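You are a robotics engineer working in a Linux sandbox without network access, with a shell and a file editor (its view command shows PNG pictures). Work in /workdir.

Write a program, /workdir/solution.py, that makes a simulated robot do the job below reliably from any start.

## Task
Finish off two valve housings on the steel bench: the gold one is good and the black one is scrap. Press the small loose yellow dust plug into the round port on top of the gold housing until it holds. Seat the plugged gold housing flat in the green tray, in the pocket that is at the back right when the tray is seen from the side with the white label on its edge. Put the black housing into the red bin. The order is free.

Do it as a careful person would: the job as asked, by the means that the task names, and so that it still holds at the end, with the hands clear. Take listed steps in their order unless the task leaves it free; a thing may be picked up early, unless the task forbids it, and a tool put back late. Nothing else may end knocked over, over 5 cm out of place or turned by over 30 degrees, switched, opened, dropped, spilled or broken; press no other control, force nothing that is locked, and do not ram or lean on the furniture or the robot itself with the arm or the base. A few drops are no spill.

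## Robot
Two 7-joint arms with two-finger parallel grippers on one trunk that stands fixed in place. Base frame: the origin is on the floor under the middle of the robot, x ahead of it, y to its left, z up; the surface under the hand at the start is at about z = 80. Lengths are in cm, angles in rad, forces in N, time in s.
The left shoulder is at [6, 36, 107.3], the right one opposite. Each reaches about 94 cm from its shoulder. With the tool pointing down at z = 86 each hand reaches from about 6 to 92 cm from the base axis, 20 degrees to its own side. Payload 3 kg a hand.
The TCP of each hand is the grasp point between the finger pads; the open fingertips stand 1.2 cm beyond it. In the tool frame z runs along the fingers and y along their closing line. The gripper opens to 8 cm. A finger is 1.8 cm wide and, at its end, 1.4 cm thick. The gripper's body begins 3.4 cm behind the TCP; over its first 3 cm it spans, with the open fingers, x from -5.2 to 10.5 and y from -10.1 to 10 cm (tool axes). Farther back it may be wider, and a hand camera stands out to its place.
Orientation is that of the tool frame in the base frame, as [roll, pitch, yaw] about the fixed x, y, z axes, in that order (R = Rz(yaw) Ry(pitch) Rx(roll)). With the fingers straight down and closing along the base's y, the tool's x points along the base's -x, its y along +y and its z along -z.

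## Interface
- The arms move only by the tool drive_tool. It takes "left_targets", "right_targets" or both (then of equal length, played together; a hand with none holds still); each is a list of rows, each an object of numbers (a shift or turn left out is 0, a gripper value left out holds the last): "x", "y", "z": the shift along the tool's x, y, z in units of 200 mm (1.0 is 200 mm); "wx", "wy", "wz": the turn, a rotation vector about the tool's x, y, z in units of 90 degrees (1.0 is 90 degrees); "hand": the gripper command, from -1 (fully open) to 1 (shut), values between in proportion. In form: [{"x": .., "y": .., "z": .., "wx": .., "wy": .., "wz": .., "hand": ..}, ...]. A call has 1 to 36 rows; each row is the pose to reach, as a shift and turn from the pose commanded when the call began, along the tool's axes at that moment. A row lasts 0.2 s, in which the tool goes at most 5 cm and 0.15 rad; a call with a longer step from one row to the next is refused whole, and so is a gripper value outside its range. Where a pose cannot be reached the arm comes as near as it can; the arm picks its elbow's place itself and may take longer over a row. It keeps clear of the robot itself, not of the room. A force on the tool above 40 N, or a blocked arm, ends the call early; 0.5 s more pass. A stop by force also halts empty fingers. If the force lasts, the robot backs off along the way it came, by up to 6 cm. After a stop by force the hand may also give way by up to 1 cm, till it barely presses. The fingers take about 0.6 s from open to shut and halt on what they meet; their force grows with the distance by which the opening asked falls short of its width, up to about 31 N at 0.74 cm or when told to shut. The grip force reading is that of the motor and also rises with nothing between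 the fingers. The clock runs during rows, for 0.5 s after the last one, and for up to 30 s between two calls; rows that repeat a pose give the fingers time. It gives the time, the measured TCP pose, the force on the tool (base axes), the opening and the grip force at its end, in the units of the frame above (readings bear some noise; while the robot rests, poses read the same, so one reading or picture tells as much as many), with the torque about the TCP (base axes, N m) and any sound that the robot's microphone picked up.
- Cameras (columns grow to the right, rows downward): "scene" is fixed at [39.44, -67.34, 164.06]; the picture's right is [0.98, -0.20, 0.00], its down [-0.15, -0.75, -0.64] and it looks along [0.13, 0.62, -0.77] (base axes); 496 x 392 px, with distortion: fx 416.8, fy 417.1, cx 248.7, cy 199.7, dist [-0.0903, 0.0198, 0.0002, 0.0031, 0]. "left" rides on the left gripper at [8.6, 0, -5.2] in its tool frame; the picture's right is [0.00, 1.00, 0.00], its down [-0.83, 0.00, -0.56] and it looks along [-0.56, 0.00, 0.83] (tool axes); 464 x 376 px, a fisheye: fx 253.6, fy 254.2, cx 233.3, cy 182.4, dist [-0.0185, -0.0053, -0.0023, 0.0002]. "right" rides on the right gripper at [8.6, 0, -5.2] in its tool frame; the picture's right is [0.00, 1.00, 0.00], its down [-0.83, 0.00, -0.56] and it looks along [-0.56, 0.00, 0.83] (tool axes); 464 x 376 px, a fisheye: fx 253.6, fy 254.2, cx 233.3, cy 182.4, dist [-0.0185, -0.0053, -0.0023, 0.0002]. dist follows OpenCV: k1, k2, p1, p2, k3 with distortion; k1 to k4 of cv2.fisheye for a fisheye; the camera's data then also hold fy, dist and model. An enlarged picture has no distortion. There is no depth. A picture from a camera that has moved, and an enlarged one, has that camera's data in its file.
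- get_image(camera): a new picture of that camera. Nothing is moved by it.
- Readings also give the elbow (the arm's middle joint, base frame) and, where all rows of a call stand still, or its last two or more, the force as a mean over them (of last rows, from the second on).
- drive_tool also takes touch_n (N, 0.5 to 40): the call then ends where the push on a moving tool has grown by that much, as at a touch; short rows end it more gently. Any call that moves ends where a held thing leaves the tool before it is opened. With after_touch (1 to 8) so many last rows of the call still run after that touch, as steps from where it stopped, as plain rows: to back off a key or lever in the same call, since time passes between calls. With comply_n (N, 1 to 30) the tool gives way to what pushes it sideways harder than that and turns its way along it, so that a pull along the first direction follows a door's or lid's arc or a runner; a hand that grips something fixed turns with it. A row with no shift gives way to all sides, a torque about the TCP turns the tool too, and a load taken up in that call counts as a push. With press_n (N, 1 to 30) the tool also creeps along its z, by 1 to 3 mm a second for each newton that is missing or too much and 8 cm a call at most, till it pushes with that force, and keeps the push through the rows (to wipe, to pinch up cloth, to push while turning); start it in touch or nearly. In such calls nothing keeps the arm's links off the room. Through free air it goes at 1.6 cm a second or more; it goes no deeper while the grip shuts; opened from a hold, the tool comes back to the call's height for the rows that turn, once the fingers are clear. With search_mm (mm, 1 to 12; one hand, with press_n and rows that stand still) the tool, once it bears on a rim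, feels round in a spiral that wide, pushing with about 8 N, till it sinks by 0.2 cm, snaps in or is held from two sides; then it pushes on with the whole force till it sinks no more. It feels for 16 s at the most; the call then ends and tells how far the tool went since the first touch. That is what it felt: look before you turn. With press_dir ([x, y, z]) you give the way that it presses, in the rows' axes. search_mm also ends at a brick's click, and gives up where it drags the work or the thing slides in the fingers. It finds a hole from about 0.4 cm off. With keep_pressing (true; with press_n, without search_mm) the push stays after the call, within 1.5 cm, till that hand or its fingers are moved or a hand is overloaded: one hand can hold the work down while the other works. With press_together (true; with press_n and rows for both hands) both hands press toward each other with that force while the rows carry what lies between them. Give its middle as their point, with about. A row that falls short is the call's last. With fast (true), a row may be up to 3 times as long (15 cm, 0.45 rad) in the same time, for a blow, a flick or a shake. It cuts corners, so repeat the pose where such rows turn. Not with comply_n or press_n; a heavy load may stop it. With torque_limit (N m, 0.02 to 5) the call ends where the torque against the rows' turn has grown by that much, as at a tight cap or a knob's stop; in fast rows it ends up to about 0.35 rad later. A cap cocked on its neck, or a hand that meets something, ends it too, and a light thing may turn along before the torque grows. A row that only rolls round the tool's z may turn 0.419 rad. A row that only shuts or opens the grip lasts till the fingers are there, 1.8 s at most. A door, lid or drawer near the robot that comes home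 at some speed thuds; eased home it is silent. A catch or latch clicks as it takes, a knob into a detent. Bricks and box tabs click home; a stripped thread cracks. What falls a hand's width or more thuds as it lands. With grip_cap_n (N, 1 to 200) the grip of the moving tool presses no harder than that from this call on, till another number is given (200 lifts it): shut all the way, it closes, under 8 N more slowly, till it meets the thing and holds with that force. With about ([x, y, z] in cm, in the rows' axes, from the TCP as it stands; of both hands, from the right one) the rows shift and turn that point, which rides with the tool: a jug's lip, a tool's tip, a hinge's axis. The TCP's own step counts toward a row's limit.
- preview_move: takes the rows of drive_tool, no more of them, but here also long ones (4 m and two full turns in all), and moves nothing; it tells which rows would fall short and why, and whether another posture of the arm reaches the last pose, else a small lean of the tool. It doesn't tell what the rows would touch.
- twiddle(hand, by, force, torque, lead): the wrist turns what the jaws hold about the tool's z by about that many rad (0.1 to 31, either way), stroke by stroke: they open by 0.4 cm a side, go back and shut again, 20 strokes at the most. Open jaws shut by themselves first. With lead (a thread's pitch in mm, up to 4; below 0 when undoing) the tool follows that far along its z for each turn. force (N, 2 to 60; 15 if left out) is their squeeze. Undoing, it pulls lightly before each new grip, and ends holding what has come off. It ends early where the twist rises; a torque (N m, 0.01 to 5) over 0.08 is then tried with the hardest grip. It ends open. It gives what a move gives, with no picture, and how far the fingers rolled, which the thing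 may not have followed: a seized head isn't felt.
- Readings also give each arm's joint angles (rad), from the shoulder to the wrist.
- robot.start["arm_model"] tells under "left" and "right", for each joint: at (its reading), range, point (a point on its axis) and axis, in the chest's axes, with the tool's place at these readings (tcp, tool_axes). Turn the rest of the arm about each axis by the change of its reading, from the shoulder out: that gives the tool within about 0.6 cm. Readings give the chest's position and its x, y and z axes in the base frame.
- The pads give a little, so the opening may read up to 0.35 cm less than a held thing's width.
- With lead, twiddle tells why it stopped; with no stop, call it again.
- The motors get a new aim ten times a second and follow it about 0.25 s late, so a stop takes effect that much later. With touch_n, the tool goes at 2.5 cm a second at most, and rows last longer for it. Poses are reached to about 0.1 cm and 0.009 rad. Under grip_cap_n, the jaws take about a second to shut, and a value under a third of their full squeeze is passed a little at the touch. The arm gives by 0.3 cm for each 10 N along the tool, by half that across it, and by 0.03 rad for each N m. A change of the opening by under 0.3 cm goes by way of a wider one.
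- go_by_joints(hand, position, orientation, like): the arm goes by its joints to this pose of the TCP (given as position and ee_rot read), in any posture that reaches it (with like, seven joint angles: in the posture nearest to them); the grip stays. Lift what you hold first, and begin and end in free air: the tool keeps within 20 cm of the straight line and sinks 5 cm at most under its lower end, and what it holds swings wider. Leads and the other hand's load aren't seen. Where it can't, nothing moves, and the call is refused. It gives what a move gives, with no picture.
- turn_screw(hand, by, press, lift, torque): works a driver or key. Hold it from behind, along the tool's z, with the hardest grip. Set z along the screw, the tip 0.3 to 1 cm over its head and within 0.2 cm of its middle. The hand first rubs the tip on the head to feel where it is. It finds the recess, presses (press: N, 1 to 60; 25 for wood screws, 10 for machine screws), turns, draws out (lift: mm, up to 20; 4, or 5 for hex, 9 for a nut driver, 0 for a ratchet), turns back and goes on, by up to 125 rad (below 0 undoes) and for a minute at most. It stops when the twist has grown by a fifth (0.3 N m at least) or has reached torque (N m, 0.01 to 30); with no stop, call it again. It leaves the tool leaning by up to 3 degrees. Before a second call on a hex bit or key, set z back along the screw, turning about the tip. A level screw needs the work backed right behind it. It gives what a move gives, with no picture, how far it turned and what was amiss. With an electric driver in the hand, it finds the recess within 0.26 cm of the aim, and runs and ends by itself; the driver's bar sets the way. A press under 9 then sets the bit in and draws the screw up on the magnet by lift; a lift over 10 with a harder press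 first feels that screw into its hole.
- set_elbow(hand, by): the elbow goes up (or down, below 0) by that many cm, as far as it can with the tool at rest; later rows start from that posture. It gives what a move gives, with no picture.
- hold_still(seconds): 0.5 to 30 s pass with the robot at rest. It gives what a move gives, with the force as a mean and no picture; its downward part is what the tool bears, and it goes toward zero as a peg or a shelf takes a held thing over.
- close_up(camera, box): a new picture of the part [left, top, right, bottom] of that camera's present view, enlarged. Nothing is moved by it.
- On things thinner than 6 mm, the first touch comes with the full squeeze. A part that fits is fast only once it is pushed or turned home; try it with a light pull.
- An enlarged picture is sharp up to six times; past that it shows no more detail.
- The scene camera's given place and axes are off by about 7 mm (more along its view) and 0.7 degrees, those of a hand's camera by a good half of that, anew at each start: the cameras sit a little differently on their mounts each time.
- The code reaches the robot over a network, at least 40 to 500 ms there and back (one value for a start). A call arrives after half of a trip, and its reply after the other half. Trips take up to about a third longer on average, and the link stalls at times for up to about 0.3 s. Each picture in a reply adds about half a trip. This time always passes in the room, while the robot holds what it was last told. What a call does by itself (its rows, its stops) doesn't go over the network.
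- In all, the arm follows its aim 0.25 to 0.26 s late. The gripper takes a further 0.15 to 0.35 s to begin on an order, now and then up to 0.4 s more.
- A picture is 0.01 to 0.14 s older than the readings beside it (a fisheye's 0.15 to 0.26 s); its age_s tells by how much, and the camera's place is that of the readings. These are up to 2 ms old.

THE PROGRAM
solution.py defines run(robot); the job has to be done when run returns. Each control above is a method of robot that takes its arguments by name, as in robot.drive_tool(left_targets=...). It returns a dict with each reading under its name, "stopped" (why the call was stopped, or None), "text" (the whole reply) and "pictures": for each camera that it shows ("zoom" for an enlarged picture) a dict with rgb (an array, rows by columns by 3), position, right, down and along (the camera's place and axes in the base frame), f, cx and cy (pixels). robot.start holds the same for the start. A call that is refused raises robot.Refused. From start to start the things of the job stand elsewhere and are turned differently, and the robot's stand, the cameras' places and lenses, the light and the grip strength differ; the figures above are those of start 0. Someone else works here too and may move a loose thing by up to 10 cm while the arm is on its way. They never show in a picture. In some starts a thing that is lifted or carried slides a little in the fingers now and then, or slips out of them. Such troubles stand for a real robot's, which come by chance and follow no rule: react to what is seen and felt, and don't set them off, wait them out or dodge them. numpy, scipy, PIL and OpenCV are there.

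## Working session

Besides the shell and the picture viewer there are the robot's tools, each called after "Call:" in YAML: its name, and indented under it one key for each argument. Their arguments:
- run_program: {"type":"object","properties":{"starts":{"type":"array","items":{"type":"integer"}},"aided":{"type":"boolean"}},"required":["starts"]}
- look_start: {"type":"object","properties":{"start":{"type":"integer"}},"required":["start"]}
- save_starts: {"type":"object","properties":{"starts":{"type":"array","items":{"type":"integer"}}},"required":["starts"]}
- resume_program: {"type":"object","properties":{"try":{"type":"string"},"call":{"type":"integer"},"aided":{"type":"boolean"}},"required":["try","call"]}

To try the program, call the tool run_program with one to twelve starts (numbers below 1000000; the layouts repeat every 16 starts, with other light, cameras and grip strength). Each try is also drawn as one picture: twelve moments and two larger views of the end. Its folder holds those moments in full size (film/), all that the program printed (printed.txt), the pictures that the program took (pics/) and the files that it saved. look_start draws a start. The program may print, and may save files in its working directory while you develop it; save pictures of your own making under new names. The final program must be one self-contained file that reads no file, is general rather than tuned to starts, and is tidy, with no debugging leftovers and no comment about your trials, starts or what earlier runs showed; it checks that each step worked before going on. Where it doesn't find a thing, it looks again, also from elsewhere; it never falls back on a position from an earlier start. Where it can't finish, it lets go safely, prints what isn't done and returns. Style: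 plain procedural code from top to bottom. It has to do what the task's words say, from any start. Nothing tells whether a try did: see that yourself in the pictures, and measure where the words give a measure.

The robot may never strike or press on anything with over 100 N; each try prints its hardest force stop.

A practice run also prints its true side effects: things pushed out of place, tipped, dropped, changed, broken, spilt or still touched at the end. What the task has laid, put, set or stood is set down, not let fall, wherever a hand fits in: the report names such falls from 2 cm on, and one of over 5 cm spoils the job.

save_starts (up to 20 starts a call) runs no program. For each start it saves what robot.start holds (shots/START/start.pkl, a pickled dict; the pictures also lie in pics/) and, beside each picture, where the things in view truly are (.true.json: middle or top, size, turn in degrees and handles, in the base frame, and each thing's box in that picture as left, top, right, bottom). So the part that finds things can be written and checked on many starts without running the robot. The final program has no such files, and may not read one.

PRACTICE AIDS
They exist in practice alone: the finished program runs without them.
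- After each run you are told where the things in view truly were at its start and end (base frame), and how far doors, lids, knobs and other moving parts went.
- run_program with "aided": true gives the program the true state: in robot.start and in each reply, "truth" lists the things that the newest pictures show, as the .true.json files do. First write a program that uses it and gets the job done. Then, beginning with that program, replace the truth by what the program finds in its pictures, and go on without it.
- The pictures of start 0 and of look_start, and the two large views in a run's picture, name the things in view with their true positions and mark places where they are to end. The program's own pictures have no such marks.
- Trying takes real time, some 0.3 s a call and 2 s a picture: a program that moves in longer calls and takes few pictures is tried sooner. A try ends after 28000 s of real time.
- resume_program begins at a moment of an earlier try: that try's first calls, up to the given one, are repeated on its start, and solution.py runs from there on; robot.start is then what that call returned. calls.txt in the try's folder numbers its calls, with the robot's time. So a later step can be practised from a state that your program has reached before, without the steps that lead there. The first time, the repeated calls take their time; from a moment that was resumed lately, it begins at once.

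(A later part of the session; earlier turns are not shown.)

```bash
cd /workdir; sed -n 460,880p dev/main.py
```

```text
    return view["given"] @ twist(state["mount"][view["hand"]] if mount is None else mount)


def eye(view):
    return camera(view)[:3, 3]


def project(view, points, mount=None):
    pose = camera(view, mount)
    local = (np.asarray(points, float) - pose[:3, 3]) @ pose[:3, :3]
    if view.get("model") == "fisheye":
        radius = np.hypot(local[..., 0], local[..., 1]) + 1e-9
        angle = np.minimum(np.arctan2(radius, local[..., 2]), 1.5)
        scale = angle * np.polyval(np.r_[view["dist"][::-1], 1], angle ** 2) / radius
    else:
        scale = 1 / np.maximum(local[..., 2], 0.5)
    return local[..., :2] * scale[..., None] * (view["f"], view.get("fy", view["f"])) + (view["cx"], view["cy"])


def sample(image, pixels, outside=0.0):
    return map_coordinates(image, [pixels[..., 1], pixels[..., 0]], order=1, cval=outside)


def colours_at(view, points):
    pixels = project(view, points)
    return np.column_stack([sample(view["rgb"][..., channel], pixels) for channel in range(3)])


def tint(view, colour):
    """Per pixel: about 1 for that colour and 0 for bare steel; 'black' is a colourless darkness on a log scale."""
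    if colour not in view["tints"]:
        rgb = cv2.GaussianBlur(view["rgb"], (0, 0), 0.8)
        red, green, blue = np.moveaxis(rgb, -1, 0)
        level = rgb.max(axis=-1) + 20
        view["tints"][colour] = {
            "yellow": (np.minimum(red, green) - blue) / level / 0.45,
            "green": (green - np.maximum(red, blue)) / level / 0.3,
            "red": (red - np.maximum(green, blue)) / level / 0.5,
            "black": np.log(275 / level) / 0.9 * (1.2 - 1.5 * np.clip(np.ptp(rgb, axis=-1) / level, 0.13, 0.5)),
        }[colour]
    return view["tints"][colour]


def wide_view(hand):
    return make_view(hand, state["robot"].get_image(camera=hand)["pictures"][hand])


def close_view(hand, points, margin=0.8):
    """An enlarged picture of these points and a margin (cm) round them."""
    lens = state["lens"][hand]
    lens = dict(lens, given=tool(hand) @ inv(lens["tool"]) @ lens["given"])
    rows, columns = lens["rgb"].shape[:2]
    pixels = project(lens, points)
    margin *= lens["f"] / norm(np.mean(points, axis=0) - eye(lens))
    half = int(np.clip(np.ptp(pixels, axis=0).max() / 2 + margin, 39, rows / 2 - 1))
    u, v = np.clip((pixels.min(axis=0) + pixels.max(axis=0)) / 2, half, (columns - 1 - half, rows - 1 - half))
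    box = [int(u) - half, int(v) - half, int(u) + half, int(v) + half]
    return make_view(hand, state["robot"].close_up(camera=hand, box=box)["pictures"]["zoom"])


def confusing(view, name):
    """The parts that a thing can't be told from in this view: the hand, its load, and things of a like colour."""
    solids = placed(view["tool"], [PALM] + fingers(view["opening"]))
    held = state["held"][view["hand"]]
    if held and held["name"] != name:
        solids += placed(view["tool"] @ held["pose"], shape(held["name"]))
    if name in (GOLD, "plug"):
        other = "plug" if name == GOLD else GOLD
        solids += tray_contents()[1] + (placed(state["known"][other], shape(other)) if other in state["known"] else [])
    return solids


def hidden(view, points, name=None):
    """Which points can't be made out: off the picture, behind something, or against something confusing."""
    rows, columns = view["rgb"].shape[:2]
    pixels = project(view, points)
    return ((pixels < 5).any(axis=1) | (pixels > (columns - 6, rows - 6)).any(axis=1)
            | crossed(confusing(view, name), eye(view), points, margin=0.08)
            | crossed(obstacles(name), eye(view), points, 0.985))


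# ---------------------------------------------------------------- fitting a shape's outline to pictures

def outline(view, parts, pose):
    """Points along the outline of these convex parts (in their frame) and its outward normals in the picture."""
    filled = np.zeros(view["rgb"].shape[:2], np.uint8)
    points, normals = [], []
    for part in parts:
        pixels = np.clip(project(view, apply(pose, part)), -3000, 3000)
        order = cv2.convexHull(pixels.astype(np.float32), returnPoints=False)[:, 0]
        cv2.fillConvexPoly(filled, np.round(pixels[order] * 16).astype(np.int32), 1, shift=4)
        order = np.r_[order, order[0]]
        sides = np.diff(pixels[order], axis=0)
        lengths = norm(sides, axis=1) + 1e-9
        marks = np.r_[0, np.cumsum(lengths)]
        places = np.linspace(0, marks[-1], int(np.clip(marks[-1] / 5, 24, 250)) + 2)[1:-1]
        side = np.searchsorted(marks, places) - 1
        share = ((places - marks[side]) / lengths[side])[:, None]
        points.append(part[order[side]] * (1 - share) + part[order[side + 1]] * share)
        normals.append(sides[side, ::-1] * (1, -1) / lengths[side, None])
    points, normals = np.vstack(points), np.vstack(normals)
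    outer = sample(filled, np.round(project(view, apply(pose, points)) + 2 * normals)) == 0
    return points[outer], normals[outer]


def find_edges(view, name, pose, reach):
    """Looks across the outline, this far (cm) to either side, for the place where the thing's colour ends."""
    points, normals = outline(view, shape(name), pose)
    seen = ~hidden(view, apply(pose, points), name)
    points, normals = points[seen], normals[seen]
    scale = view["f"] / norm(pose[:3, 3] - eye(view))
    span = int(np.clip(reach * scale, 3, 70))
    marks = np.arange(-span - 3, span + 4)
    pixels = project(view, apply(pose, points))
    lines = np.clip(pixels[:, None] + marks[:, None] * normals[:, None], 0, np.array(view["rgb"].shape[1::-1]) - 1)
    profile = sample(tint(view, THINGS[name]["colour"]), lines)
    drop = profile[:, :-4] - profile[:, 4:]
    index = 1 + np.argmax(drop[:, 1:-1] * (1 - 0.3 * np.abs(marks[3:-3]) / span), axis=1)
    before, peak, after = (drop[np.arange(len(index)), index + k] for k in (-1, 0, 1))
    offsets = marks[index + 2] + np.clip(0.5 * (before - after) / np.minimum(before - 2 * peak + after, -1e-6), -1, 1)
    return dict(view=view, points=points, normals=normals, pixels=pixels + offsets[:, None] * normals,
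                offsets=offsets, clear=peak > 0.2, span=span, scale=scale, share=seen.sum() / max(len(seen), 1))


def agreement(name, pose, views, least_seen=0.3):
    """The share of the visible outline that has an edge on it, in the worst of the views."""
    slack = THINGS[name]["slack"] * min(2, np.sqrt(len(views)))
    edges = [find_edges(view, name, pose, 2.5 * slack) for view in views]
    return min(np.mean(e["clear"] & (np.abs(e["offsets"]) < max(1.2, slack * e["scale"])))
               if e["share"] > least_seen else 0.0 for e in edges)


def fit(name, pose, views, freedom, reach, axes=np.eye(3), mount_too=False, least_seen=0.3):
    """Moves a pose, and the camera's mount if asked, until the outline lies on the edges; gives it with its score."""
    hand, slack = views[0]["hand"], THINGS[name]["slack"]
    pivot = frame(pose[:3, 3], axes)
    local = inv(pivot) @ pose
    count = 12 if mount_too else 6
    stiffness = 1 / np.r_[freedom, MOUNT_SPREAD][:count] ** 2
    values = np.r_[np.zeros(6), state["mount"][hand]]

    def misses(trial):
        moved = pivot @ twist(trial) @ local
        return np.concatenate([((project(e["view"], apply(moved, e["points"]), trial[6:]) - e["pixels"])
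                                * e["normals"]).sum(axis=1) for e in edges])

    for distance in np.geomspace(max(reach, 2 * slack), 1.5 * slack, 7):
        edges = [find_edges(view, name, pose, distance) for view in views]
        weights = np.concatenate([e["clear"] * 60 / max(len(e["clear"]), 60) for e in edges])
        widths = np.concatenate([np.full(len(e["clear"]), max(1.0, e["span"] / 4)) for e in edges])
        base = misses(values)
        slopes = np.column_stack([(misses(values + 1e-4 * np.eye(12)[k]) - base) / 1e-4 for k in range(count)])
        change = np.zeros(count)
        for softness in (4, 2, 1, 1):
            trust = weights / (1 + ((base + slopes @ change) / (softness * widths)) ** 2)
            change = -np.linalg.solve(slopes.T @ (slopes * trust[:, None]) + np.diag(stiffness),
                                      slopes.T @ (trust * base) + stiffness * values[:count])
        values[:count] += change
        pose = pivot @ twist(values) @ local
        state["mount"][hand] = values[6:].copy()
    return pose, agreement(name, pose, views, least_seen)


def best_fit(name, guesses, views):
    """Fits a thing as it rests in each guess, and the best of these at any height and lean if none will do."""
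    reach = THINGS[name]["reach"]
    fits = sorted((fit(name, guess, views, RESTING, reach) for guess in guesses), key=lambda result: -result[1])
    if fits[0][1] > 0.85 or name in ("tray", "bin"):
        return fits[0]
    loose = max((fit(name, pose, views, LOOSE, reach) for pose, _ in fits[:8]), key=lambda result: result[1])
    return loose if loose[1] > fits[0][1] + 0.12 else fits[0]


# ---------------------------------------------------------------- finding things

def rest_height(name, rest=FLAT):
    return state["bench"] - corners(name, rest)[:, 2].min()


def blobs(view, name):
    """Middles of the patches that have the thing's colour and size, as if they lay on the bench."""
    colour, points = THINGS[name]["colour"], map_points(rest_height(name))
    image = sample(tint(view, colour), project(view, points), 3.0 * (colour == "black")).reshape(MAP_CELLS)
    if colour == "black":
        image = cv2.morphologyEx(image, cv2.MORPH_CLOSE, disc(1.4))
        image = cv2.morphologyEx(image, cv2.MORPH_TOPHAT, disc(6.0))
    mask = (image > 0.45).astype(np.uint8)
    mask[mask > 0] = ~crossed(confusing(view, name), eye(view), points[mask.ravel() > 0], margin=0.15)
    if name != "plug":
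        mask = cv2.morphologyEx(mask, cv2.MORPH_CLOSE, disc(1.8 if name == GOLD else 0.8))
    mask = cv2.morphologyEx(mask, cv2.MORPH_OPEN, disc(0.6 if name == "plug" else 1.4))
    _, _, stats, middles = cv2.connectedComponentsWithStats(mask)
    low, high = THINGS[name]["area"]
    return [np.r_[MAP_CORNER + MAP_CELL * middle[::-1], points[0, 2]]
            for middle, area in zip(middles[1:], stats[1:, cv2.CC_STAT_AREA] * MAP_CELL ** 2) if low < area < high]


def guesses_at(name, middle, view):
    """Each way the thing can rest on the sight line through this point, on the bench or on what stands there."""
    def on_sight_line(height):
        return eye(view) + (middle - eye(view)) * (height - eye(view)[2]) / (middle[2] - eye(view)[2])

    support = terrain(name)[tuple(cells(on_sight_line(middle[2] + 2)))][0] - state["bench"]
    levels = [0, support] if 0.3 < support < 2.5 and "size" in THINGS[name] else [0]
    rests = PLUGGED_RESTS if shape(name) is PLUGGED_HOUSING else THINGS[name]["rests"]
    return [frame(on_sight_line(level + rest_height(name, rest))) @ turn("z", yaw) @ rest
            for level in levels for rest, yaws in rests for yaw in yaws]


def spot(hand, name):
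    """Looks for a thing from where the hand is; notes its rough pose and gives the picture of it, or None."""
    extent = grid(*[(-1, 1)] * 3) * np.abs(np.vstack(shape(name))).max(axis=0)[[0, 0, 2]]
    near = state["last seen"].get(name, (52, 0, 80))
    found, least = None, 0.6
    for middle in sorted(blobs(wide_view(hand), name), key=lambda point: norm(point - near))[:6]:
        view = close_view(hand, middle + extent * ((1.6, 1.6, 1) if name == "bin" else 1), 1.5)
        middle = min(blobs(view, name) or [middle], key=lambda point: norm(point - middle))
        pose, score = best_fit(name, guesses_at(name, middle, view), [view])
        if name == "tray" and score > least:
            pose = orient_tray(pose, view)
        if score > least and pose is not None:
            found, least, state["known"][name] = view, score, pose
        if least > 0.85:
            break
    return found


def facing(view, pose, point, normal):
    """Cosine between a face's normal and the way from it to the camera."""
    return unit(eye(view) - apply(pose, point)) @ pose[:3, :3] @ normal


def label_evidence(view, pose):
    """1 if the tray's -y edge shows the label, -1 if it shows none, 0 if it can't be seen."""
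    middle, beside = (apply(pose, grid(xs, [-7.2], np.linspace(-0.35, 0.35, 4)))
                      for xs in (np.linspace(-2.3, 2.3, 20), [-8, -6.5, -5, 5, 6.5, 8]))
    if facing(view, pose, (0, -7.2, 0), (0, -1, 0)) < 0.2 or hidden(view, middle, "tray").mean() > 0.3:
        return 0
    green_middle, green_beside = (np.median(sample(tint(view, "green"), project(view, points)))
                                  for points in (middle, beside))
    return 0 if green_beside < 0.35 else 1 if green_middle < 0.5 * green_beside else -1


def orient_tray(pose, view):
    """Turns the tray's pose by its label and, the first time, notes which pockets are filled. None if it can't."""
    poses = [pose, pose @ turn("z", 180)]
    first, second = (label_evidence(view, option) for option in poses)
    if first == second:
        return None
    pose = poses[int(second > first)]
    if not state["filled"]:
        plain = np.median(colours_at(view, apply(pose, grid(np.linspace(-8, 8, 17), [-0.5, 0.5], [0.8]))), axis=0)
        inside = grid(np.linspace(-2.5, 2.5, 11), np.linspace(-1, 1, 7), [1.5])
        odd = [norm(colours_at(view, apply(pose, inside + (*pocket, 0))) - plain, axis=1) for pocket in POCKETS]
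        state["filled"] = [pocket for pocket, off in zip(POCKETS[1:], odd[1:]) if np.median(off) > 0.35 * norm(plain)]
    return pose


def marking_contrast(view, pose):
    """How much whiter the top face is where the code is printed than on the port's side; 0 if it faces away."""
    if facing(view, pose, (0, 0, 1.05), (0, 0, 1)) < 0.25:
        return 0.0
    printed, plain = (sample(tint(view, "yellow"), project(view, apply(pose, MARKING * signs)))
                      for signs in ((1, 1, 1), (-1, -1, 1)))
    return plain.mean() - printed.mean() - 0.08


def orient_housing(pose, views):
    """Settles by the printed code and the plug where the port is, which the outline of a box leaves open."""
    return max([pose] + [pose @ turn(axis, 180) for axis in "xyz"], key=lambda option: (
        sum(marking_contrast(view, option) for view in views) + agreement(GOLD, option, views)))


def view_pose(hand, place, yaw, tilt, distance, aim=(0, 0), skip=None):
    """A free pose, near this yaw and tilt, with a clear sight of a place."""
    lens = state["lens"][hand]
    mount = inv(lens["tool"]) @ lens["given"]
    sight = mount[:3, :3] @ unit(np.r_[aim, 1.0])
    ground, whole, tips, options = terrain(skip), terrain(), tip_points(hand), []
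    for more_yaw, more_tilt, back in itertools.product((0, 20, -20, 45, -45), (0, 14, 28, 42), (0, 5, 10, 15)):
        goal = hand_pose(place, yaw + more_yaw, tilt + more_tilt) @ frame(-mount[:3, 3] - (distance + back) * sight)
        lines = np.linspace(place + grid([-2, 0, 2], [-2, 0, 2], [2]), (goal @ mount)[:3, 3], 40)
        unseen = np.mean([above(ground, line)[0] < 0 for line in np.swapaxes(lines, 0, 1)])
        cost = awkwardness(hand, goal, tips, whole, least=3.0)
        options.append((cost + abs(more_yaw) / 40 + more_tilt / 20 + back / 7 + 10 * unseen, goal))
    return cheapest(options, "there is no free place from which to look")


def views_round(name):
    """Goes round a thing and gives an enlarged picture of it from each side."""
    hand = THINGS[name]["hand"]
    for offset, tilt, distance, aim in VIEWS_ROUND:
        place = state["known"][name][:3, 3]
        travel(hand, view_pose(hand, place, middle_yaw(hand, place) + SIDE[hand] * offset, tilt, distance, aim, name))
        yield close_view(hand, corners(name, state["known"][name]), 1.8)


def calibrate(name, first):
    """Measures how a hand's camera sits on its mount, and the bench's height, from views round a housing."""
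    hand, views = THINGS[name]["hand"], [first]
    for view in views_round(name):
        pose, before = state["known"][name], state["mount"][hand]
        if fit(name, pose, [view], np.r_[5, 5, 1.0, RESTING[3:]], 1.4)[1] < 0.6:
            continue
        pose, score = fit(name, pose, views + [view], np.r_[5, 5, 0.5, RESTING[3:]], 1.4, mount_too=True)
        if score < 0.6:
            state["mount"][hand] = before
            continue
        state["known"][name] = pose
        views.append(view)
        if len(views) == 5:
            state["bench"] = corners(name, pose)[:, 2].min()
            state["calibrated"].add(hand)
            return views
    state["mount"][hand] = np.zeros(6)
    return None


def measure(name, first):
    """Fits a spotted thing to its first picture and one from another side; gives both, or None if none agree."""
    for view in itertools.islice(views_round(name), 4):
        pose, score = best_fit(name, [state["known"][name]], [first, view])
        if score < 0.8:
            pose, score = best_fit(name, [pose] + guesses_at(name, state["known"][name][:3, 3], first), [first, view])
        if score > 0.68:
            state["known"][name] = pose
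            return [first, view]
    return None


def lookouts(name):
    """The poses from which to look for a thing: over the whole bench, then round the place where it was last."""
    hand = THINGS[name]["hand"]
    yield from LOOKOUTS[hand]
    if name in state["last seen"]:
        place = state["last seen"][name]
        for offset in (120, 40, -40, -120):
            yield view_pose(hand, place, middle_yaw(hand, place) + SIDE[hand] * offset, -20, 20)
    yield LOOKOUTS[hand][0]


def find(name):
    """Finds a thing afresh and measures its pose."""
    hand = THINGS[name]["hand"]
    if name in state["known"]:
        state["last seen"][name] = state["known"].pop(name)[:3, 3]
    if width(hand) < 7.5:
        set_opening(hand, 8)
    for lookout in lookouts(name):
        if norm(tool(hand)[:3, 3] - lookout[:3, 3]) > 1.5:
            travel(hand, lookout)
        first = spot(hand, name)
        if first is None:
            continue
        if name in ("tray", "bin"):
            return
        views = measure(name, first) if hand in state["calibrated"] else calibrate(name, first)
        if views:
            if name == GOLD:
                state["known"][name] = orient_housing(state["known"][name], views)
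            return
        del state["known"][name]
    raise RuntimeError(f"the {name} is nowhere to be seen")


def confirm(hand, name, reach=0.7):
    """Measures a known thing again from where the hand is; tells how far it is off, or None if it isn't there."""
    before = state["known"][name]
    pose, score = fit(name, before, [close_view(hand, corners(name, before), reach)], RESTING, reach)
    if score < 0.62:
        return None
    state["known"][name] = pose
    return norm(corners(name, pose) - corners(name, before), axis=1).max()


def map_clutter(views):
    """Heights of whatever else stands on the bench: the space that shows one and the same colour in all views."""
    levels = state["bench"] + np.arange(1, 22, 1.5)
    points = map_points(levels, 8)
    seen = np.array([~hidden(view, points) for view in views])
    rgb = np.array([colours_at(view, points) * ~crossed(obstacles(), eye(view), points)[:, None] for view in views])
    hues = seen[..., None] * (rgb - rgb.mean(axis=2, keepdims=True)) / (rgb.max(axis=2, keepdims=True) + 20)
    shared = (hues * hues.sum(axis=0)).sum(axis=2) / (norm(hues.sum(axis=0), axis=1) + 1e-9)
    alike = (shared > 0.15) & (shared > 0.8 * norm(hues, axis=2))
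    solid = (alike.sum(axis=0) >= 3) & ~(seen & ~alike).any(axis=0)
    heights = (solid.reshape(MAP_CELLS[0] // 8, -1, len(levels)) * (levels + 0.75)).max(axis=2)
    state["clutter"] = np.kron(heights, np.ones((8, 8))).astype(np.float32)


def survey(robot):
    """Takes the first look round: colour cast, the things of the job, and what else stands in the way."""
    views = []
    for hand in SIDE:
        picture = robot.start["pictures"][hand]
        steel = picture["rgb"][20:150, 80:380].reshape(-1, 3).astype(np.float32)
        steel = steel[(steel.max(axis=1) < 240) & (steel.min(axis=1) > 0.6 * steel.max(axis=1) + 10)]
        state["white"][hand] = np.median(steel / steel.mean(axis=1, keepdims=True), axis=0)
        state["lens"][hand], state["aim"][hand] = make_view(hand, picture), tool(hand)
        views.append(state["lens"][hand])
    for hand in ("right", "left"):
        move(hand, LOOKOUTS[hand][0])
    for hand in SIDE:
        views.append(wide_view(hand))
    for name in ("bin", "tray", GOLD, BLACK, "plug"):
        spot(THINGS[name]["hand"], name)
    state["sites"] = [pose[:2, 3] for pose in state["known"].values()]
    map_clutter(views)


# ---------------------------------------------------------------- gripping and letting go

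def pinch(place, yaw, tilt):
    """The tool pose whose fingertips' middle is at this place."""
    return hand_pose(place, yaw, tilt) @ shift(0, 0, -FINGERTIP)


def lying_frame(name):
    """A known thing's pose with its axes renamed so that z is the most upward one, and its size along them."""
    pose = state["known"][name]
    if name == "plug":
        pose = pose @ turn("z", np.degrees(np.arctan2(pose[2, 1], pose[2, 0])))
```

```bash
cd /workdir; sed -n 880,1270p dev/main.py
```

```text
        pose = pose @ turn("z", np.degrees(np.arctan2(pose[2, 1], pose[2, 0])))
    up = int(np.argmax(np.abs(pose[2, :3])))
    x, z = np.eye(3)[(up + 1) % 3], np.eye(3)[up] * np.sign(pose[2, up])
    axes = np.column_stack([x, np.cross(z, x), z])
    return pose @ frame(rotation=axes), np.abs(axes.T @ THINGS[name]["size"])


def free_grips(name):
    """The grips that the hand can take on a known thing, cheapest first, as (cost, grip).

    A grip gives the thing's pose in the tool frame, its width between the fingers, and their opening before.
    """
    hand, ground, options = THINGS[name]["hand"], terrain(name), []
    base, sizes = lying_frame(name)
    for yaw in range(0, 360, 30 if sizes[0] == sizes[1] else 90):
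        length, size, height = sizes[[1, 0, 2]] if yaw % 180 == 90 else sizes
        for opening, narrow in ((min(8.0, size + 2.4), 0), (size + 1.2, 1.0)):
            tips = box_skin(fingers(opening))
            for tilt, end, deep in itertools.product(TILTS, (0, -1, 1), (0,) if name == "plug" else (0, 1)):
                depth = 1.07 + 0.45 * deep - 0.9 * abs(np.sin(np.radians(tilt)))
                place = (end * max(length / 2 - 1.1, 0.55), 0, height / 2 - depth)
                goal = base @ turn("z", yaw) @ pinch(place, 0, tilt)
                cost = awkwardness(hand, goal, tips, ground)
                if cost < np.inf:
                    cost += narrow + 0.6 * abs(end) + abs(tilt) / 20 + 0.8 * abs(deep - (abs(tilt) > 30))
                    grip = dict(name=name, pose=inv(goal) @ state["known"][name], size=size, opening=opening)
                    options.append((cost + turning(hand, tool(hand), goal) / 300, grip))
    return sorted(options, key=lambda option: option[0])


def choose_grip(name, goals):
    """The free grip that best serves one of the tool poses which goals(grip, ground) offers; None if none does."""
    hand, ground, chosen = THINGS[name]["hand"], terrain(name), (np.inf, None)
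    for cost, grip in free_grips(name):
        if cost < chosen[0]:
            further, goal = best(goals(grip, ground))
            if further < np.inf:
                further += turning(hand, state["known"][name] @ inv(grip["pose"]), goal) / 200
            chosen = best([chosen, (cost + further, grip)])
    return chosen[1] if chosen[0] < np.inf else None


def pick_up(name, goals):
    """Grips a known thing so that it can be taken to one of its goals, and lifts it; False if no grip is free."""
    hand = THINGS[name]["hand"]
    grip = choose_grip(name, goals)
    if grip is None:
        return False
    set_opening(hand, grip["opening"])
    travel(hand, lifted(state["known"][name] @ inv(grip["pose"]), 4.5))
    off = confirm(hand, name)
    if off is None or off > 1.0:
        raise RuntimeError(f"the {name} is no longer where it was seen")
    goal = state["known"][name] @ inv(grip["pose"])
    move(hand, lifted(goal, 3.5))
    if feel(hand, lifted(goal, 0.3)):
        raise RuntimeError(f"the hand met something on its way down to the {name}")
    if (confirm(hand, name, 0.4) or 0) > 0.5:
        raise RuntimeError(f"the {name} is no longer where it was seen")
    settle(hand, state["known"][name] @ inv(grip["pose"]))
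    set_opening(hand, grip["size"] + 0.7)
    set_opening(hand, 0)
    if abs(width(hand) - grip["size"]) > 0.45:
        raise RuntimeError(f"the fingers closed to {width(hand):.1f} cm, not on the {name}")
    origin = state["known"].pop(name)
    pose = inv(tool(hand)) @ origin
    pose[1, 3] = grip["pose"][1, 3]
    state["held"][hand] = dict(grip, pose=pose, origin=origin)
    state["last seen"][name] = origin[:3, 3]
    rise(hand, 2.6)
    return True


def measure_load(hand):
    """Measures where the held thing now sits between the pads."""
    held = state["held"][hand]
    view = close_view(hand, corners(held["name"], tool(hand) @ held["pose"]), 0.8)
    pose, score = fit(held["name"], view["tool"] @ held["pose"], [view], BETWEEN_PADS, 0.8,
                      axes=view["tool"][:3, :3], least_seen=0.1)
    if score < 0.55:
        raise RuntimeError(f"the {held['name']} can't be made out in the fingers")
    held["pose"] = inv(view["tool"]) @ pose


def release(hand, height=5):
    """Opens the fingers, notes where the thing was left, and lifts the hand off it."""
    held, state["held"][hand] = state["held"][hand], None
    set_opening(hand, min(8, width(hand) + 1.6))
    if held:
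        state["known"][held["name"]] = tool(hand) @ held["pose"]
    rise(hand, height)


def set_down(hand, goal):
    """Takes the held thing to this tool pose, lowers it until it touches, and lets it go."""
    travel(hand, lifted(goal, 2.5))
    feel(hand, lifted(goal, -1.0), 0.2)
    release(hand)


# ---------------------------------------------------------------- things that lie badly

def free_places(name):
    """Places on the bench between the things of the job, as (cost, place); those with room round them are cheap."""
    room = distance_transform_edt(terrain(name)[..., 1] < state["bench"] + 0.2) * MAP_CELL
    hull = cv2.convexHull(np.array(state["sites"] + [state["known"][name][:2, 3]], np.float32))
    return [(max(0, 10 - room[tuple(cells(place))]) + norm(place - state["known"][name][:3, 3]) / 15, place)
            for place in map_points(state["bench"], 8) if cv2.pointPolygonTest(hull, tuple(place[:2]), True) > 2.5]


def bench_goals(grip, ground, place):
    """Tool poses that set the held thing on the bench at this place; the more upright it is, the cheaper."""
    name, options = grip["name"], []
    hand, tips = THINGS[name]["hand"], box_skin(fingers(grip["size"] + 1.6))
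    for offset, tilt in itertools.product(range(-120, 121, 40), TILTS):
        pose = hand_pose((0, 0, 0), middle_yaw(hand, place) + offset, tilt) @ grip["pose"]
        pose[:3, 3] = 0
        pose[:3, 3] = *place[:2], rest_height(name, pose)
        goal = pose @ inv(grip["pose"])
        angle = min(lean(pose), 180 - lean(pose)) if name == BLACK else lean(pose)
        options.append((awkwardness(hand, goal, tips, ground, 0.15) + angle / 5, goal))
    return options


def drag_clear(name, place):
    """Draws a thing toward a free place with the shut fingertips on its top."""
    hand, ground, tips, options = THINGS[name]["hand"], terrain(name), box_skin(fingers(0)), []
    base, sizes = lying_frame(name)
    way = (place - base[:3, 3]) * (1, 1, 0)
    way = unit(way) * min(norm(way), 7)
    for x, y, yaw, tilt in itertools.product((0, -1, 1), (0, -1, 1), range(0, 360, 15), TILTS[::2]):
        point = apply(base, np.r_[np.maximum(sizes[:2] / 2 - 0.9, 0) * (x, y), sizes[2] / 2])
        start = pinch(point, yaw, tilt) @ shift(0.9 * np.sign(tilt), 0, 0)
        cost = max(awkwardness(hand, shift(*(share * way)) @ start, tips, ground) for share in (0, 0.5, 1))
        options.append((cost + abs(tilt) / 20 + 0.5 * (abs(x) + abs(y)), start))
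    start = cheapest(options, f"the {name} lies where the hand can't get at it")
    travel(hand, lifted(start, 4))
    set_opening(hand, 0)
    if not feel(hand, lifted(start, -0.6), 0.3):
        raise RuntimeError(f"the {name} is no longer where it was seen")
    goal = shift(*way) @ tool(hand)
    drive(hand, steps(hand, [goal], 0.5, 3.0), press_n=6, press_dir=(-goal[2, :3]).tolist())
    state["aim"][hand] = tool(hand)
    rise(hand, 5)


def put_right(name):
    """Brings a thing that lies badly to a free place on the bench, as nearly upright as one grip can."""
    hand = THINGS[name]["hand"]
    place = cheapest(free_places(name), "there is no free place on the bench")
    if pick_up(name, lambda grip, ground: bench_goals(grip, ground, place)):
        options = [(cost + turning(hand, tool(hand), goal) / 200, goal)
                   for cost, goal in bench_goals(state["held"][hand], terrain(), place)]
        set_down(hand, cheapest(options, f"there is no room to set the {name} down"))
    else:
        drag_clear(name, place)


# ---------------------------------------------------------------- the black housing

def bin_goals(grip, ground):
    """The lowest tool poses in the bin. The hand is wider than the bin, so a wall goes between it and its camera."""
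    pose, options = state["known"]["bin"], []
    load = apply(grip["pose"], box_skin(HOUSING))
    tips = np.vstack([box_skin(fingers(min(8, grip["size"] + 1.6))), load])
    for yaw, side in ((0, -1), (180, 1)):
        goal = pose @ hand_pose((side * 3.3, -2.4, BIN_RIM - 8.3), yaw, 12)
        gap = apply(goal, load)[:, 2].min() - pose[2, 3] - BIN_FLOOR
        touching = lifted(goal, max(0, -gap))
        cost = strain("right", lifted(touching, 14.5)) + 2 * max(0, gap + 0.2) + 0.5 * max(0, -gap - 1.5)
        clear = headroom("right", lifted(touching, 0.5), tips, ground)[0] > 0
        options.append((cost + strain("right", touching) if clear else np.inf, touching))
    return options


def bin_holds_housing():
    """Looks down into the bin for a dark patch that isn't red."""
    place = state["known"]["bin"][:3, 3]
    travel("right", view_pose("right", place, coordinates("right", tool("right"))[3], 34, 30, skip="bin"))
    if confirm("right", "bin", 1.5) is None:
        raise RuntimeError("the bin is no longer where it was seen")
    view = wide_view("right")
    points = apply(state["known"]["bin"], grid(np.arange(-6, 6, 0.25), np.arange(-10, 10, 0.25), [BIN_FLOOR + 1]))
    pixels = project(view, points[~hidden(view, points, "bin")])
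    dark = (sample(tint(view, "black"), pixels) > 0.8) & (sample(tint(view, "red"), pixels) < 0.6)
    return dark.sum() * 0.25 ** 2 > 4


def scrap_housing():
    """Sets the black housing down in the bin; tells whether it is there."""
    find("bin")
    if BLACK not in state["known"] and bin_holds_housing():
        return True
    find(BLACK)
    if not pick_up(BLACK, bin_goals):
        put_right(BLACK)
        return False
    for _ in range(3):
        options = [(cost + turning("right", tool("right"), goal) / 200, goal)
                   for cost, goal in bin_goals(state["held"]["right"], terrain())]
        goal = cheapest(options, "the bin is out of reach")
        in_bin = inv(state["known"]["bin"]) @ goal
        travel("right", lifted(goal, 14.5))
        off = confirm("right", "bin", 1.5)
        if off is not None and off < 1.5:
            break
        if off is None and spot("right", "bin") is None:
            raise RuntimeError("the bin is no longer where it was seen")
    else:
        raise RuntimeError("the bin does not stay where it was seen")
    goal = state["known"]["bin"] @ in_bin
    settle("right", lifted(goal, 14), 0.25)
    lowest = lifted(goal, state["known"]["bin"][2, 3] + BIN_RIM - 8.3 - goal[2, 3])
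    if not feel("right", lifted(goal, 1.5)):
        feel("right", lowest, 0.15)
    if tool("right")[2, 3] > goal[2, 3] + 4:
        rise("right", 4)
        raise RuntimeError("the hand met something on its way into the bin")
    release("right", 13)
    del state["known"][BLACK]
    return bin_holds_housing()


# ---------------------------------------------------------------- the plug

def port_goals(grip, _=None):
    """Tool poses that hold the plug home in the port; the camera should see most of the housing before the plug."""
    if "port ground" not in grip:
        grip["port ground"] = terrain("plug")
    housing, tips, options = state["known"][GOLD], box_skin(fingers(grip["size"] + 1.6)), []
    for spin in range(0, 360, 20):
        goal = housing @ PLUG_SEAT @ turn("z", spin) @ inv(grip["pose"])
        cost = awkwardness("left", goal, tips, grip["port ground"], 0.15)
        options.append((cost + 1.5 * max(0, -goal[:3, 0] @ housing[:3, 0]), goal))
    return options


def plug_holds():
    """A light pull on the plug: if it holds, the housing rises with it."""
    confirm("left", GOLD, 0.4)
    pose, start = state["known"][GOLD], tool("left")
    move("left", lifted(start, 0.7))
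    risen, score = fit(GOLD, lifted(pose, 0.35), [close_view("left", corners(GOLD, pose))],
                       (0.03, 0.03, 1, 0.05, 0.05, 0.01), 0.7, least_seen=0.1)
    holds = score > 0.5 and (risen @ PLUG_SEAT)[2, 3] - (pose @ PLUG_SEAT)[2, 3] > 0.35
    if holds:
        feel("left", lifted(start, -0.15), 0.12)
    return holds


def press_plug():
    """Presses the loose plug into the port of the gold housing; tells whether it holds."""
    if state["plugged"]:
        return True
    find(GOLD)
    if lean(state["known"][GOLD]) > 4:
        put_right(GOLD)
        return False
    find("plug")
    if not pick_up("plug", port_goals):
        beside = norm(state["known"]["plug"][:3, 3] - state["known"][GOLD][:3, 3]) < 6
        put_right(GOLD if beside and lean(state["known"]["plug"]) < 135 else "plug")
        return False
    held, forces = state["held"]["left"], [16, 22, 28]
    for _ in range(6):
        measure_load("left")
        held.pop("port ground", None)
        goal = cheapest([(cost + turning("left", tool("left"), goal) / 200, goal) for cost, goal in port_goals(held)],
                        "there is no room to press the plug in")
        home = inv(state["known"][GOLD]) @ goal @ held["pose"]
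        travel("left", lifted(goal, PLUG_STEM + 2.8))
        off = confirm("left", GOLD)
        if off is None:
            raise RuntimeError("the gold housing is no longer where it was seen")
        if off > 1.0:
            continue
        measure_load("left")
        goal = state["known"][GOLD] @ home @ inv(held["pose"])
        move("left", lifted(goal, PLUG_STEM + 1.2))
        settle("left", lifted(goal, PLUG_STEM + 0.3), 0.08)
        reply = call("drive_tool", left_targets=[{}] * 5, press_n=forces[0], search_mm=3,
                     press_dir=(-goal[2, :3]).tolist())
        state["aim"]["left"] = tool("left")
        state["plugged"] = "snap" in reply["text"]
        check_hold("left")
        state["plugged"] = plug_holds()
        if state["plugged"]:
            release("left")
            del state["known"]["plug"]
            return True
        rise("left", 2.5)
        forces = forces[1:] or forces
    raise RuntimeError("the plug does not hold in the port")


# ---------------------------------------------------------------- the gold housing

def pocket_goals(grip, ground, least=0.1):
    """The two tool poses that seat the housing in its pocket."""
    tips = box_skin(fingers(min(8, grip["size"] + 1.6)))
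    goals = [state["known"]["tray"] @ SEAT @ turn("z", yaw) @ inv(grip["pose"]) for yaw in (0, 180)]
    return [(awkwardness("left", goal, tips, ground, least), goal) for goal in goals]


def is_seated():
    local = inv(state["known"]["tray"] @ SEAT) @ state["known"][GOLD]
    return (np.abs(local[:3, 3]) < (0.6, 0.6, 0.3)).all() and lean(local) < 4.5 and abs(local[0, 0]) > 0.98


def seat_housing():
    """Seats the plugged gold housing in the back right pocket of the tray; tells whether it sits there."""
    find("tray")
    find(GOLD)
    if is_seated():
        return True
    if not pick_up(GOLD, pocket_goals):
        put_right(GOLD)
        return False
    held = state["held"]["left"]
    for _ in range(4):
        measure_load("left")
        goal = cheapest([(cost + turning("left", tool("left"), goal) / 200, goal)
                         for cost, goal in pocket_goals(held, terrain(), -0.4)],
                        "the pocket is out of reach with this grip")
        home = inv(state["known"]["tray"]) @ goal @ held["pose"]
        travel("left", lifted(goal, 2.0))
        off = confirm("left", "tray")
        if off is None:
            raise RuntimeError("the tray is no longer where it was seen")
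        measure_load("left")
        goal = state["known"]["tray"] @ home @ inv(held["pose"])
        settle("left", lifted(goal, 1.3))
        feel("left", lifted(goal, -0.5), 0.15)
        if tool("left")[2, 3] < goal[2, 3] + 0.4:
            break
        move("left", lifted(goal, 2.0))
    else:
        raise RuntimeError("the gold housing does not go into its pocket")
    release("left")
    find(GOLD)
    return is_seated()


# ---------------------------------------------------------------- the job

def attempt(text, action, *arguments):
    """Gives what the action gives, or prints why it failed and gives None."""
    try:
        return action(*arguments)
    except (RuntimeError, state["robot"].Refused) as trouble:
        print(f"Could not {text} this time: {trouble}")
        return None


def let_go(hand):
    """After a failure: sets a held thing back where it came from, or else straight down, and lifts the hand."""
    held = state["held"][hand]
    if held:
        attempt("set the load back", set_down, hand, held["origin"] @ inv(held["pose"]))
    if state["held"][hand]:
        attempt("lower the load", feel, hand, lifted(tool(hand), state["bench"] - tool(hand)[2, 3]))
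    if state["held"][hand] or tool(hand)[2, 3] < state["bench"] + 6:
        attempt("lift the hand", release, hand)


def run(robot):
    state.update(robot=robot, readings=dict(robot.start), aim={}, white={}, lens={}, calibrated=set(),
                 held={hand: None for hand in SIDE}, mount={hand: np.zeros(6) for hand in SIDE},
                 known={}, filled=[], sites=[], plugged=False, bench=80.0, clutter=np.zeros(MAP_CELLS, np.float32))
    state["last seen"] = {}
    todo = {"put the black housing into the bin": ("right", scrap_housing),
            "press the plug into the gold housing": ("left", press_plug),
            "seat the gold housing in the tray": ("left", seat_housing)}
    attempt("look round", survey, robot)
    for tries in (7, 3):
        for text, (hand, step) in list(todo.items()):
            for _ in range(tries if step is not seat_housing or state["plugged"] else 0):
                attempt("park the other hand", park, OTHER[hand])
                if attempt(text, step):
                    del todo[text]
                    break
                let_go(hand)
    for hand in SIDE:
        attempt("park a hand", park, hand)
    print("Not done: " + "; ".join(todo) if todo else "The job is done.")
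```

```bash
cd /workdir; awk '$1>=195 && $1<=250' runs/015_start0/log.txt | cut -c1-220
```

```text
  197   l travel 13 [62.5 7.6 94.2 -165.3 28.1 0] w 8.01 F [0 0 0] j [-0.9 0.5 -1.7]
  197 #42 calibrate gold [64.93 8.28 80.78][84 0 0] S0.69 err[0.1 0.1 -0.3] T(-96.0,0)  
  197 #43 calibrate gold [64.92 8.22 80.95][84 0 0] S0.74 err[0.1 0 -0.1] T(-96.0,0) mount [0.27 -0.3 0.26 0.24 -0.36 -0.48] 
  202   l travel 20 [56.3 9.6 110.7 -27.5 16.9 0] w 8.01 F [0 0 1] j [0 1.6 0]
  204   l travel 6 [55 10.1 114 0 14.9 0] w 8.01 F [0 0 0] j [0.1 1.6 0.4]
  204 #44 spot plug [54.08 18.01 80.93][-2 0 0] S1.00 err[0.1 0 -0.1] T(-90.0,0)  
  207   l travel 10 [54.1 25.1 94.1 -30.2 -10.1 0] w 8.01 F [0 0 0] j [0.1 0.5 -0.4]
  207 #45 measure plug [54.14 18.05 80.92][-8 0 0] S0.89 err[0.1 0 -0.1] T(-90.0,0)  
  210   l set_opening 2 [54.1 25.1 94.1 -30.2 -10.1 0] w 3.59 F [-1 0 0] j [0.1 0.5 -0.4]
  212   l travel 7 [54.3 18.2 86.6 -4.2 -0.1 0.1] w 3.59 F [-1 -1 0] j [0 0.5 0.3]
  212 #46 confirm plug [54.13 18.06 80.91][-8 0 0] S0.91 err[0.1 0.1 -0.1] T(-90.0,0)  
  214   l pick_up 3 [54.2 18.1 85.6 -4.2 -0.1 0.1] w 3.59 F [0 0 0] j [0 0.5 0.3]
  216   l feel 10 [54.2 18.1 82.3 -4.2 -0.1 0.1] w 3.59 F [-1 0 -1] j [0 0.4 0.3]
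  216 #47 confirm plug [54.17 18.06 80.93][-5 0 0] S0.85 err[0.2 0.1 -0.1] T(-90.0,0)  
  218   l settle 3 [54.1 18.1 82.1 -1.5 -0.1 0.1] w 3.59 F [0 0 0] j [0 0.4 0.4]
  219   l set_opening 2 [54.1 18.1 82.1 -1.5 -0.1 0.1] w 1.88 F [0 1 1] j [0 0.4 0.4]
  221   l set_opening 2 [54.2 18.1 82.1 -1.5 -0.1 0.1] w 1.19 F [0 -1 1] j [0 0.4 0.4]
  222   l rise 4 [54.3 18.2 84.6 -1.5 -0.1 0.1] w 1.19 F [0 0 1] j [0 0.5 0.3]
  222 #48 measure_load plug [54.25 18.22 83.44][-5 0 0] S1.00 err[0.2 0 -0.2] T(-90.0,0)  inhand [0.01 0.06 1.2][-177 0 180]
  225   l travel 10 [64.1 10.1 87 6.5 -0.6 -0.1] w 0.0 F [0 0 -1] j [0 0.7 0.6] !! heard: thud !! stopped in row 9 (left hand): the held thing left the tool; the commanded pose is now the measured one
  225 PRINT Could not press the plug into the gold housing this time: the plug slipped out of the fingers
  226   l set_opening 2 [64.1 10.2 87 6.5 -0.6 -0.1] w 7.97 F [0 0 0] j [0 0.7 0.6]
  229   l travel 10 [54.9 10.1 114 0.3 14.8 -0.2] w 7.97 F [0 0 0] j [0.1 1.6 0.4]
  229 #49 spot gold [64.88 8.19 80.94][84 0 0] S1.00 err[0.1 0 -0.2] T(-96.0,0)  
  233   l travel 11 [65.5 15.7 93.8 -35.2 -10 -0.1] w 7.97 F [0 0 2] j [0 0.6 -0.3]
  233 #50 measure gold [64.92 8.2 80.9][84 0 0] S1.00 err[0.1 0 -0.2] T(-96.0,0)  
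  236   l travel 11 [55.2 10.1 114.1 -0.1 14.9 0] w 7.97 F [0 0 1] j [0.1 1.6 0.4]
  236 #51 spot plug [80.67 15.96 80.93][0 0 0] S0.00 err[0.9 0.1 -2.6] T(-92.0,0)  
  239   l travel 7 [45.9 -2.2 112.2 -20 28 -0.1] w 7.97 F [0 -1 0] j [0.1 1.8 0.4]
  243   l travel 16 [70.2 8.2 108.1 -120 30.1 -0.2] w 7.97 F [0 0 0] j [-0.7 1.3 -1.3]
  243 #52 spot plug [72.23 31.1 77.07][-6 -3 171] S0.63 err[-7.6 15.2 -6.4] T(-92.0,0)  
  249   l travel 22 [70 38.2 89.8 -14.3 -9.9 0.1] w 7.97 F [-1 0 0] j [0 0.5 -0.3]
  249 #53 measure plug [72.22 31.1 77.06][-15 -3 171] S0.00 err[-7.6 15.2 -6.4] T(-92.0,0)  
  249 #54 measure plug [72.22 31.1 77.06][-21 -3 171] S0.00 err[-7.6 15.2 -6.4] T(-92.0,0)  
```

View /workdir/runs/015_start0/film.png

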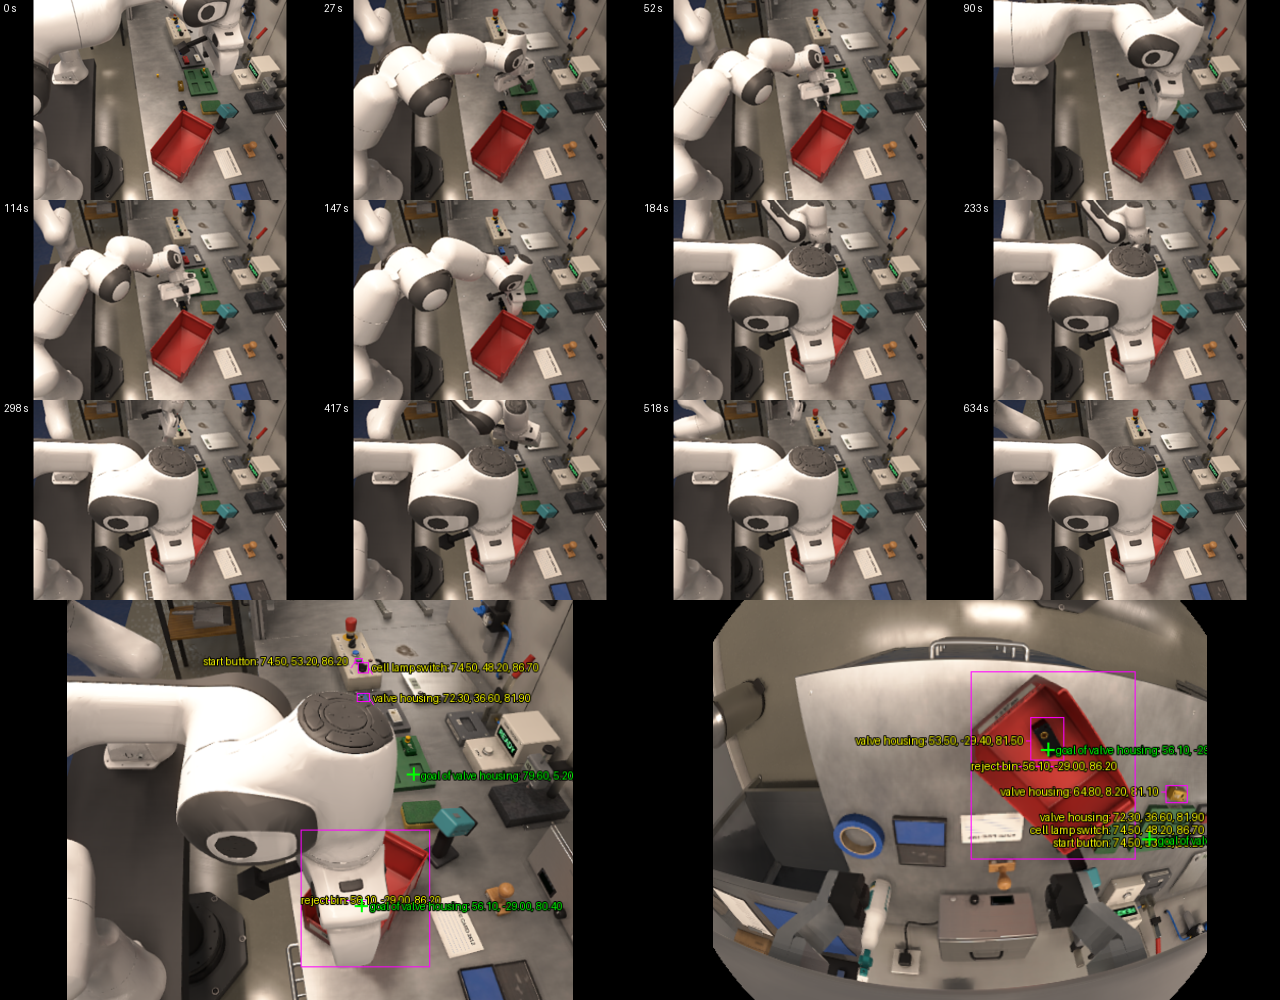

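```bash
cd /workdir; cat runs/015_start0/printed.txt | cut -c1-200 | head -40; grep -n "" runs/015_start0/calls.txt | sed -n '1,3p;128,150p' | cut -c1-260; cat dev/off.py; ls dev
```

```text
47s Could not put the black housing into the bin this time: the bin is out of reach
82s Could not put the black housing into the bin this time: the black housing slipped out of the fingers
117s Could not put the black housing into the bin this time: the bin is out of reach
225s Could not press the plug into the gold housing this time: the plug slipped out of the fingers
298s Could not press the plug into the gold housing this time: the plug is nowhere to be seen
367s Could not press the plug into the gold housing this time: the plug is nowhere to be seen
397s Could not press the plug into the gold housing this time: there is no free place from which to look
430s Could not press the plug into the gold housing this time: there is no free place from which to look
461s Could not press the plug into the gold housing this time: there is no free place from which to look
493s Could not press the plug into the gold housing this time: there is no free place from which to look
524s Could not press the plug into the gold housing this time: there is no free place from which to look
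577s Could not press the plug into the gold housing this time: there is no free place from which to look
630s Could not press the plug into the gold housing this time: there is no free place from which to look
634s Not done: press the plug into the gold housing; seat the gold housing in the tray
1:1 1.8 s drive_tool
2:2 3.7 s drive_tool
3:3 3.9 s get_image
128:128 196.7 s drive_tool
129:129 196.8 s close_up
130:130 201.8 s drive_tool
131:131 203.7 s drive_tool
132:132 203.8 s get_image
133:133 204.1 s close_up
134:134 207.3 s drive_tool
135:135 207.4 s close_up
136:136 210.2 s drive_tool
137:137 212.2 s drive_tool
138:138 212.4 s close_up
139:139 213.7 s drive_tool
140:140 216.4 s drive_tool
141:141 216.5 s close_up
142:142 217.9 s drive_tool
143:143 219.1 s drive_tool
144:144 220.6 s drive_tool
145:145 222.0 s drive_tool
146:146 222.2 s close_up
147:147 224.7 s drive_tool
148:148 226.4 s drive_tool
149:149 229.1 s drive_tool
150:150 229.2 s get_image
import sys,pickle,numpy as np
sys.path.insert(0,'/workdir/dev')
import main as M
from main import *
np.set_printoptions(precision=2,suppress=True,linewidth=160)
def load(p):
    state.update(pickle.load(open(p,'rb')))
def fake(start):
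    import json
    s=pickle.load(open('/workdir/shots/%d/start.pkl'%start,'rb'))
    state.update(readings=dict(s),known={},filled=[(-4.7,3.6)],plugged=False,bench=80.0,held={'left':None,'right':None},clutter=np.full(CLUTTER_CELLS,99.0))
    import glob
    T=[]
    for f in glob.glob('/workdir/shots/%d/pics/*.true.json'%start):
        j=json.load(open(f)); T+= j if isinstance(j,list) else j.get('things',[])
    return T
build.sh
clut.py
exp_motion.py
exp_motion2.py
exp_views.py
hooks.py
lib0.py
main.py
main_v1.py
mont.py
off.py
show.py
t1.py
t2.py
t3.py
v0.py
```

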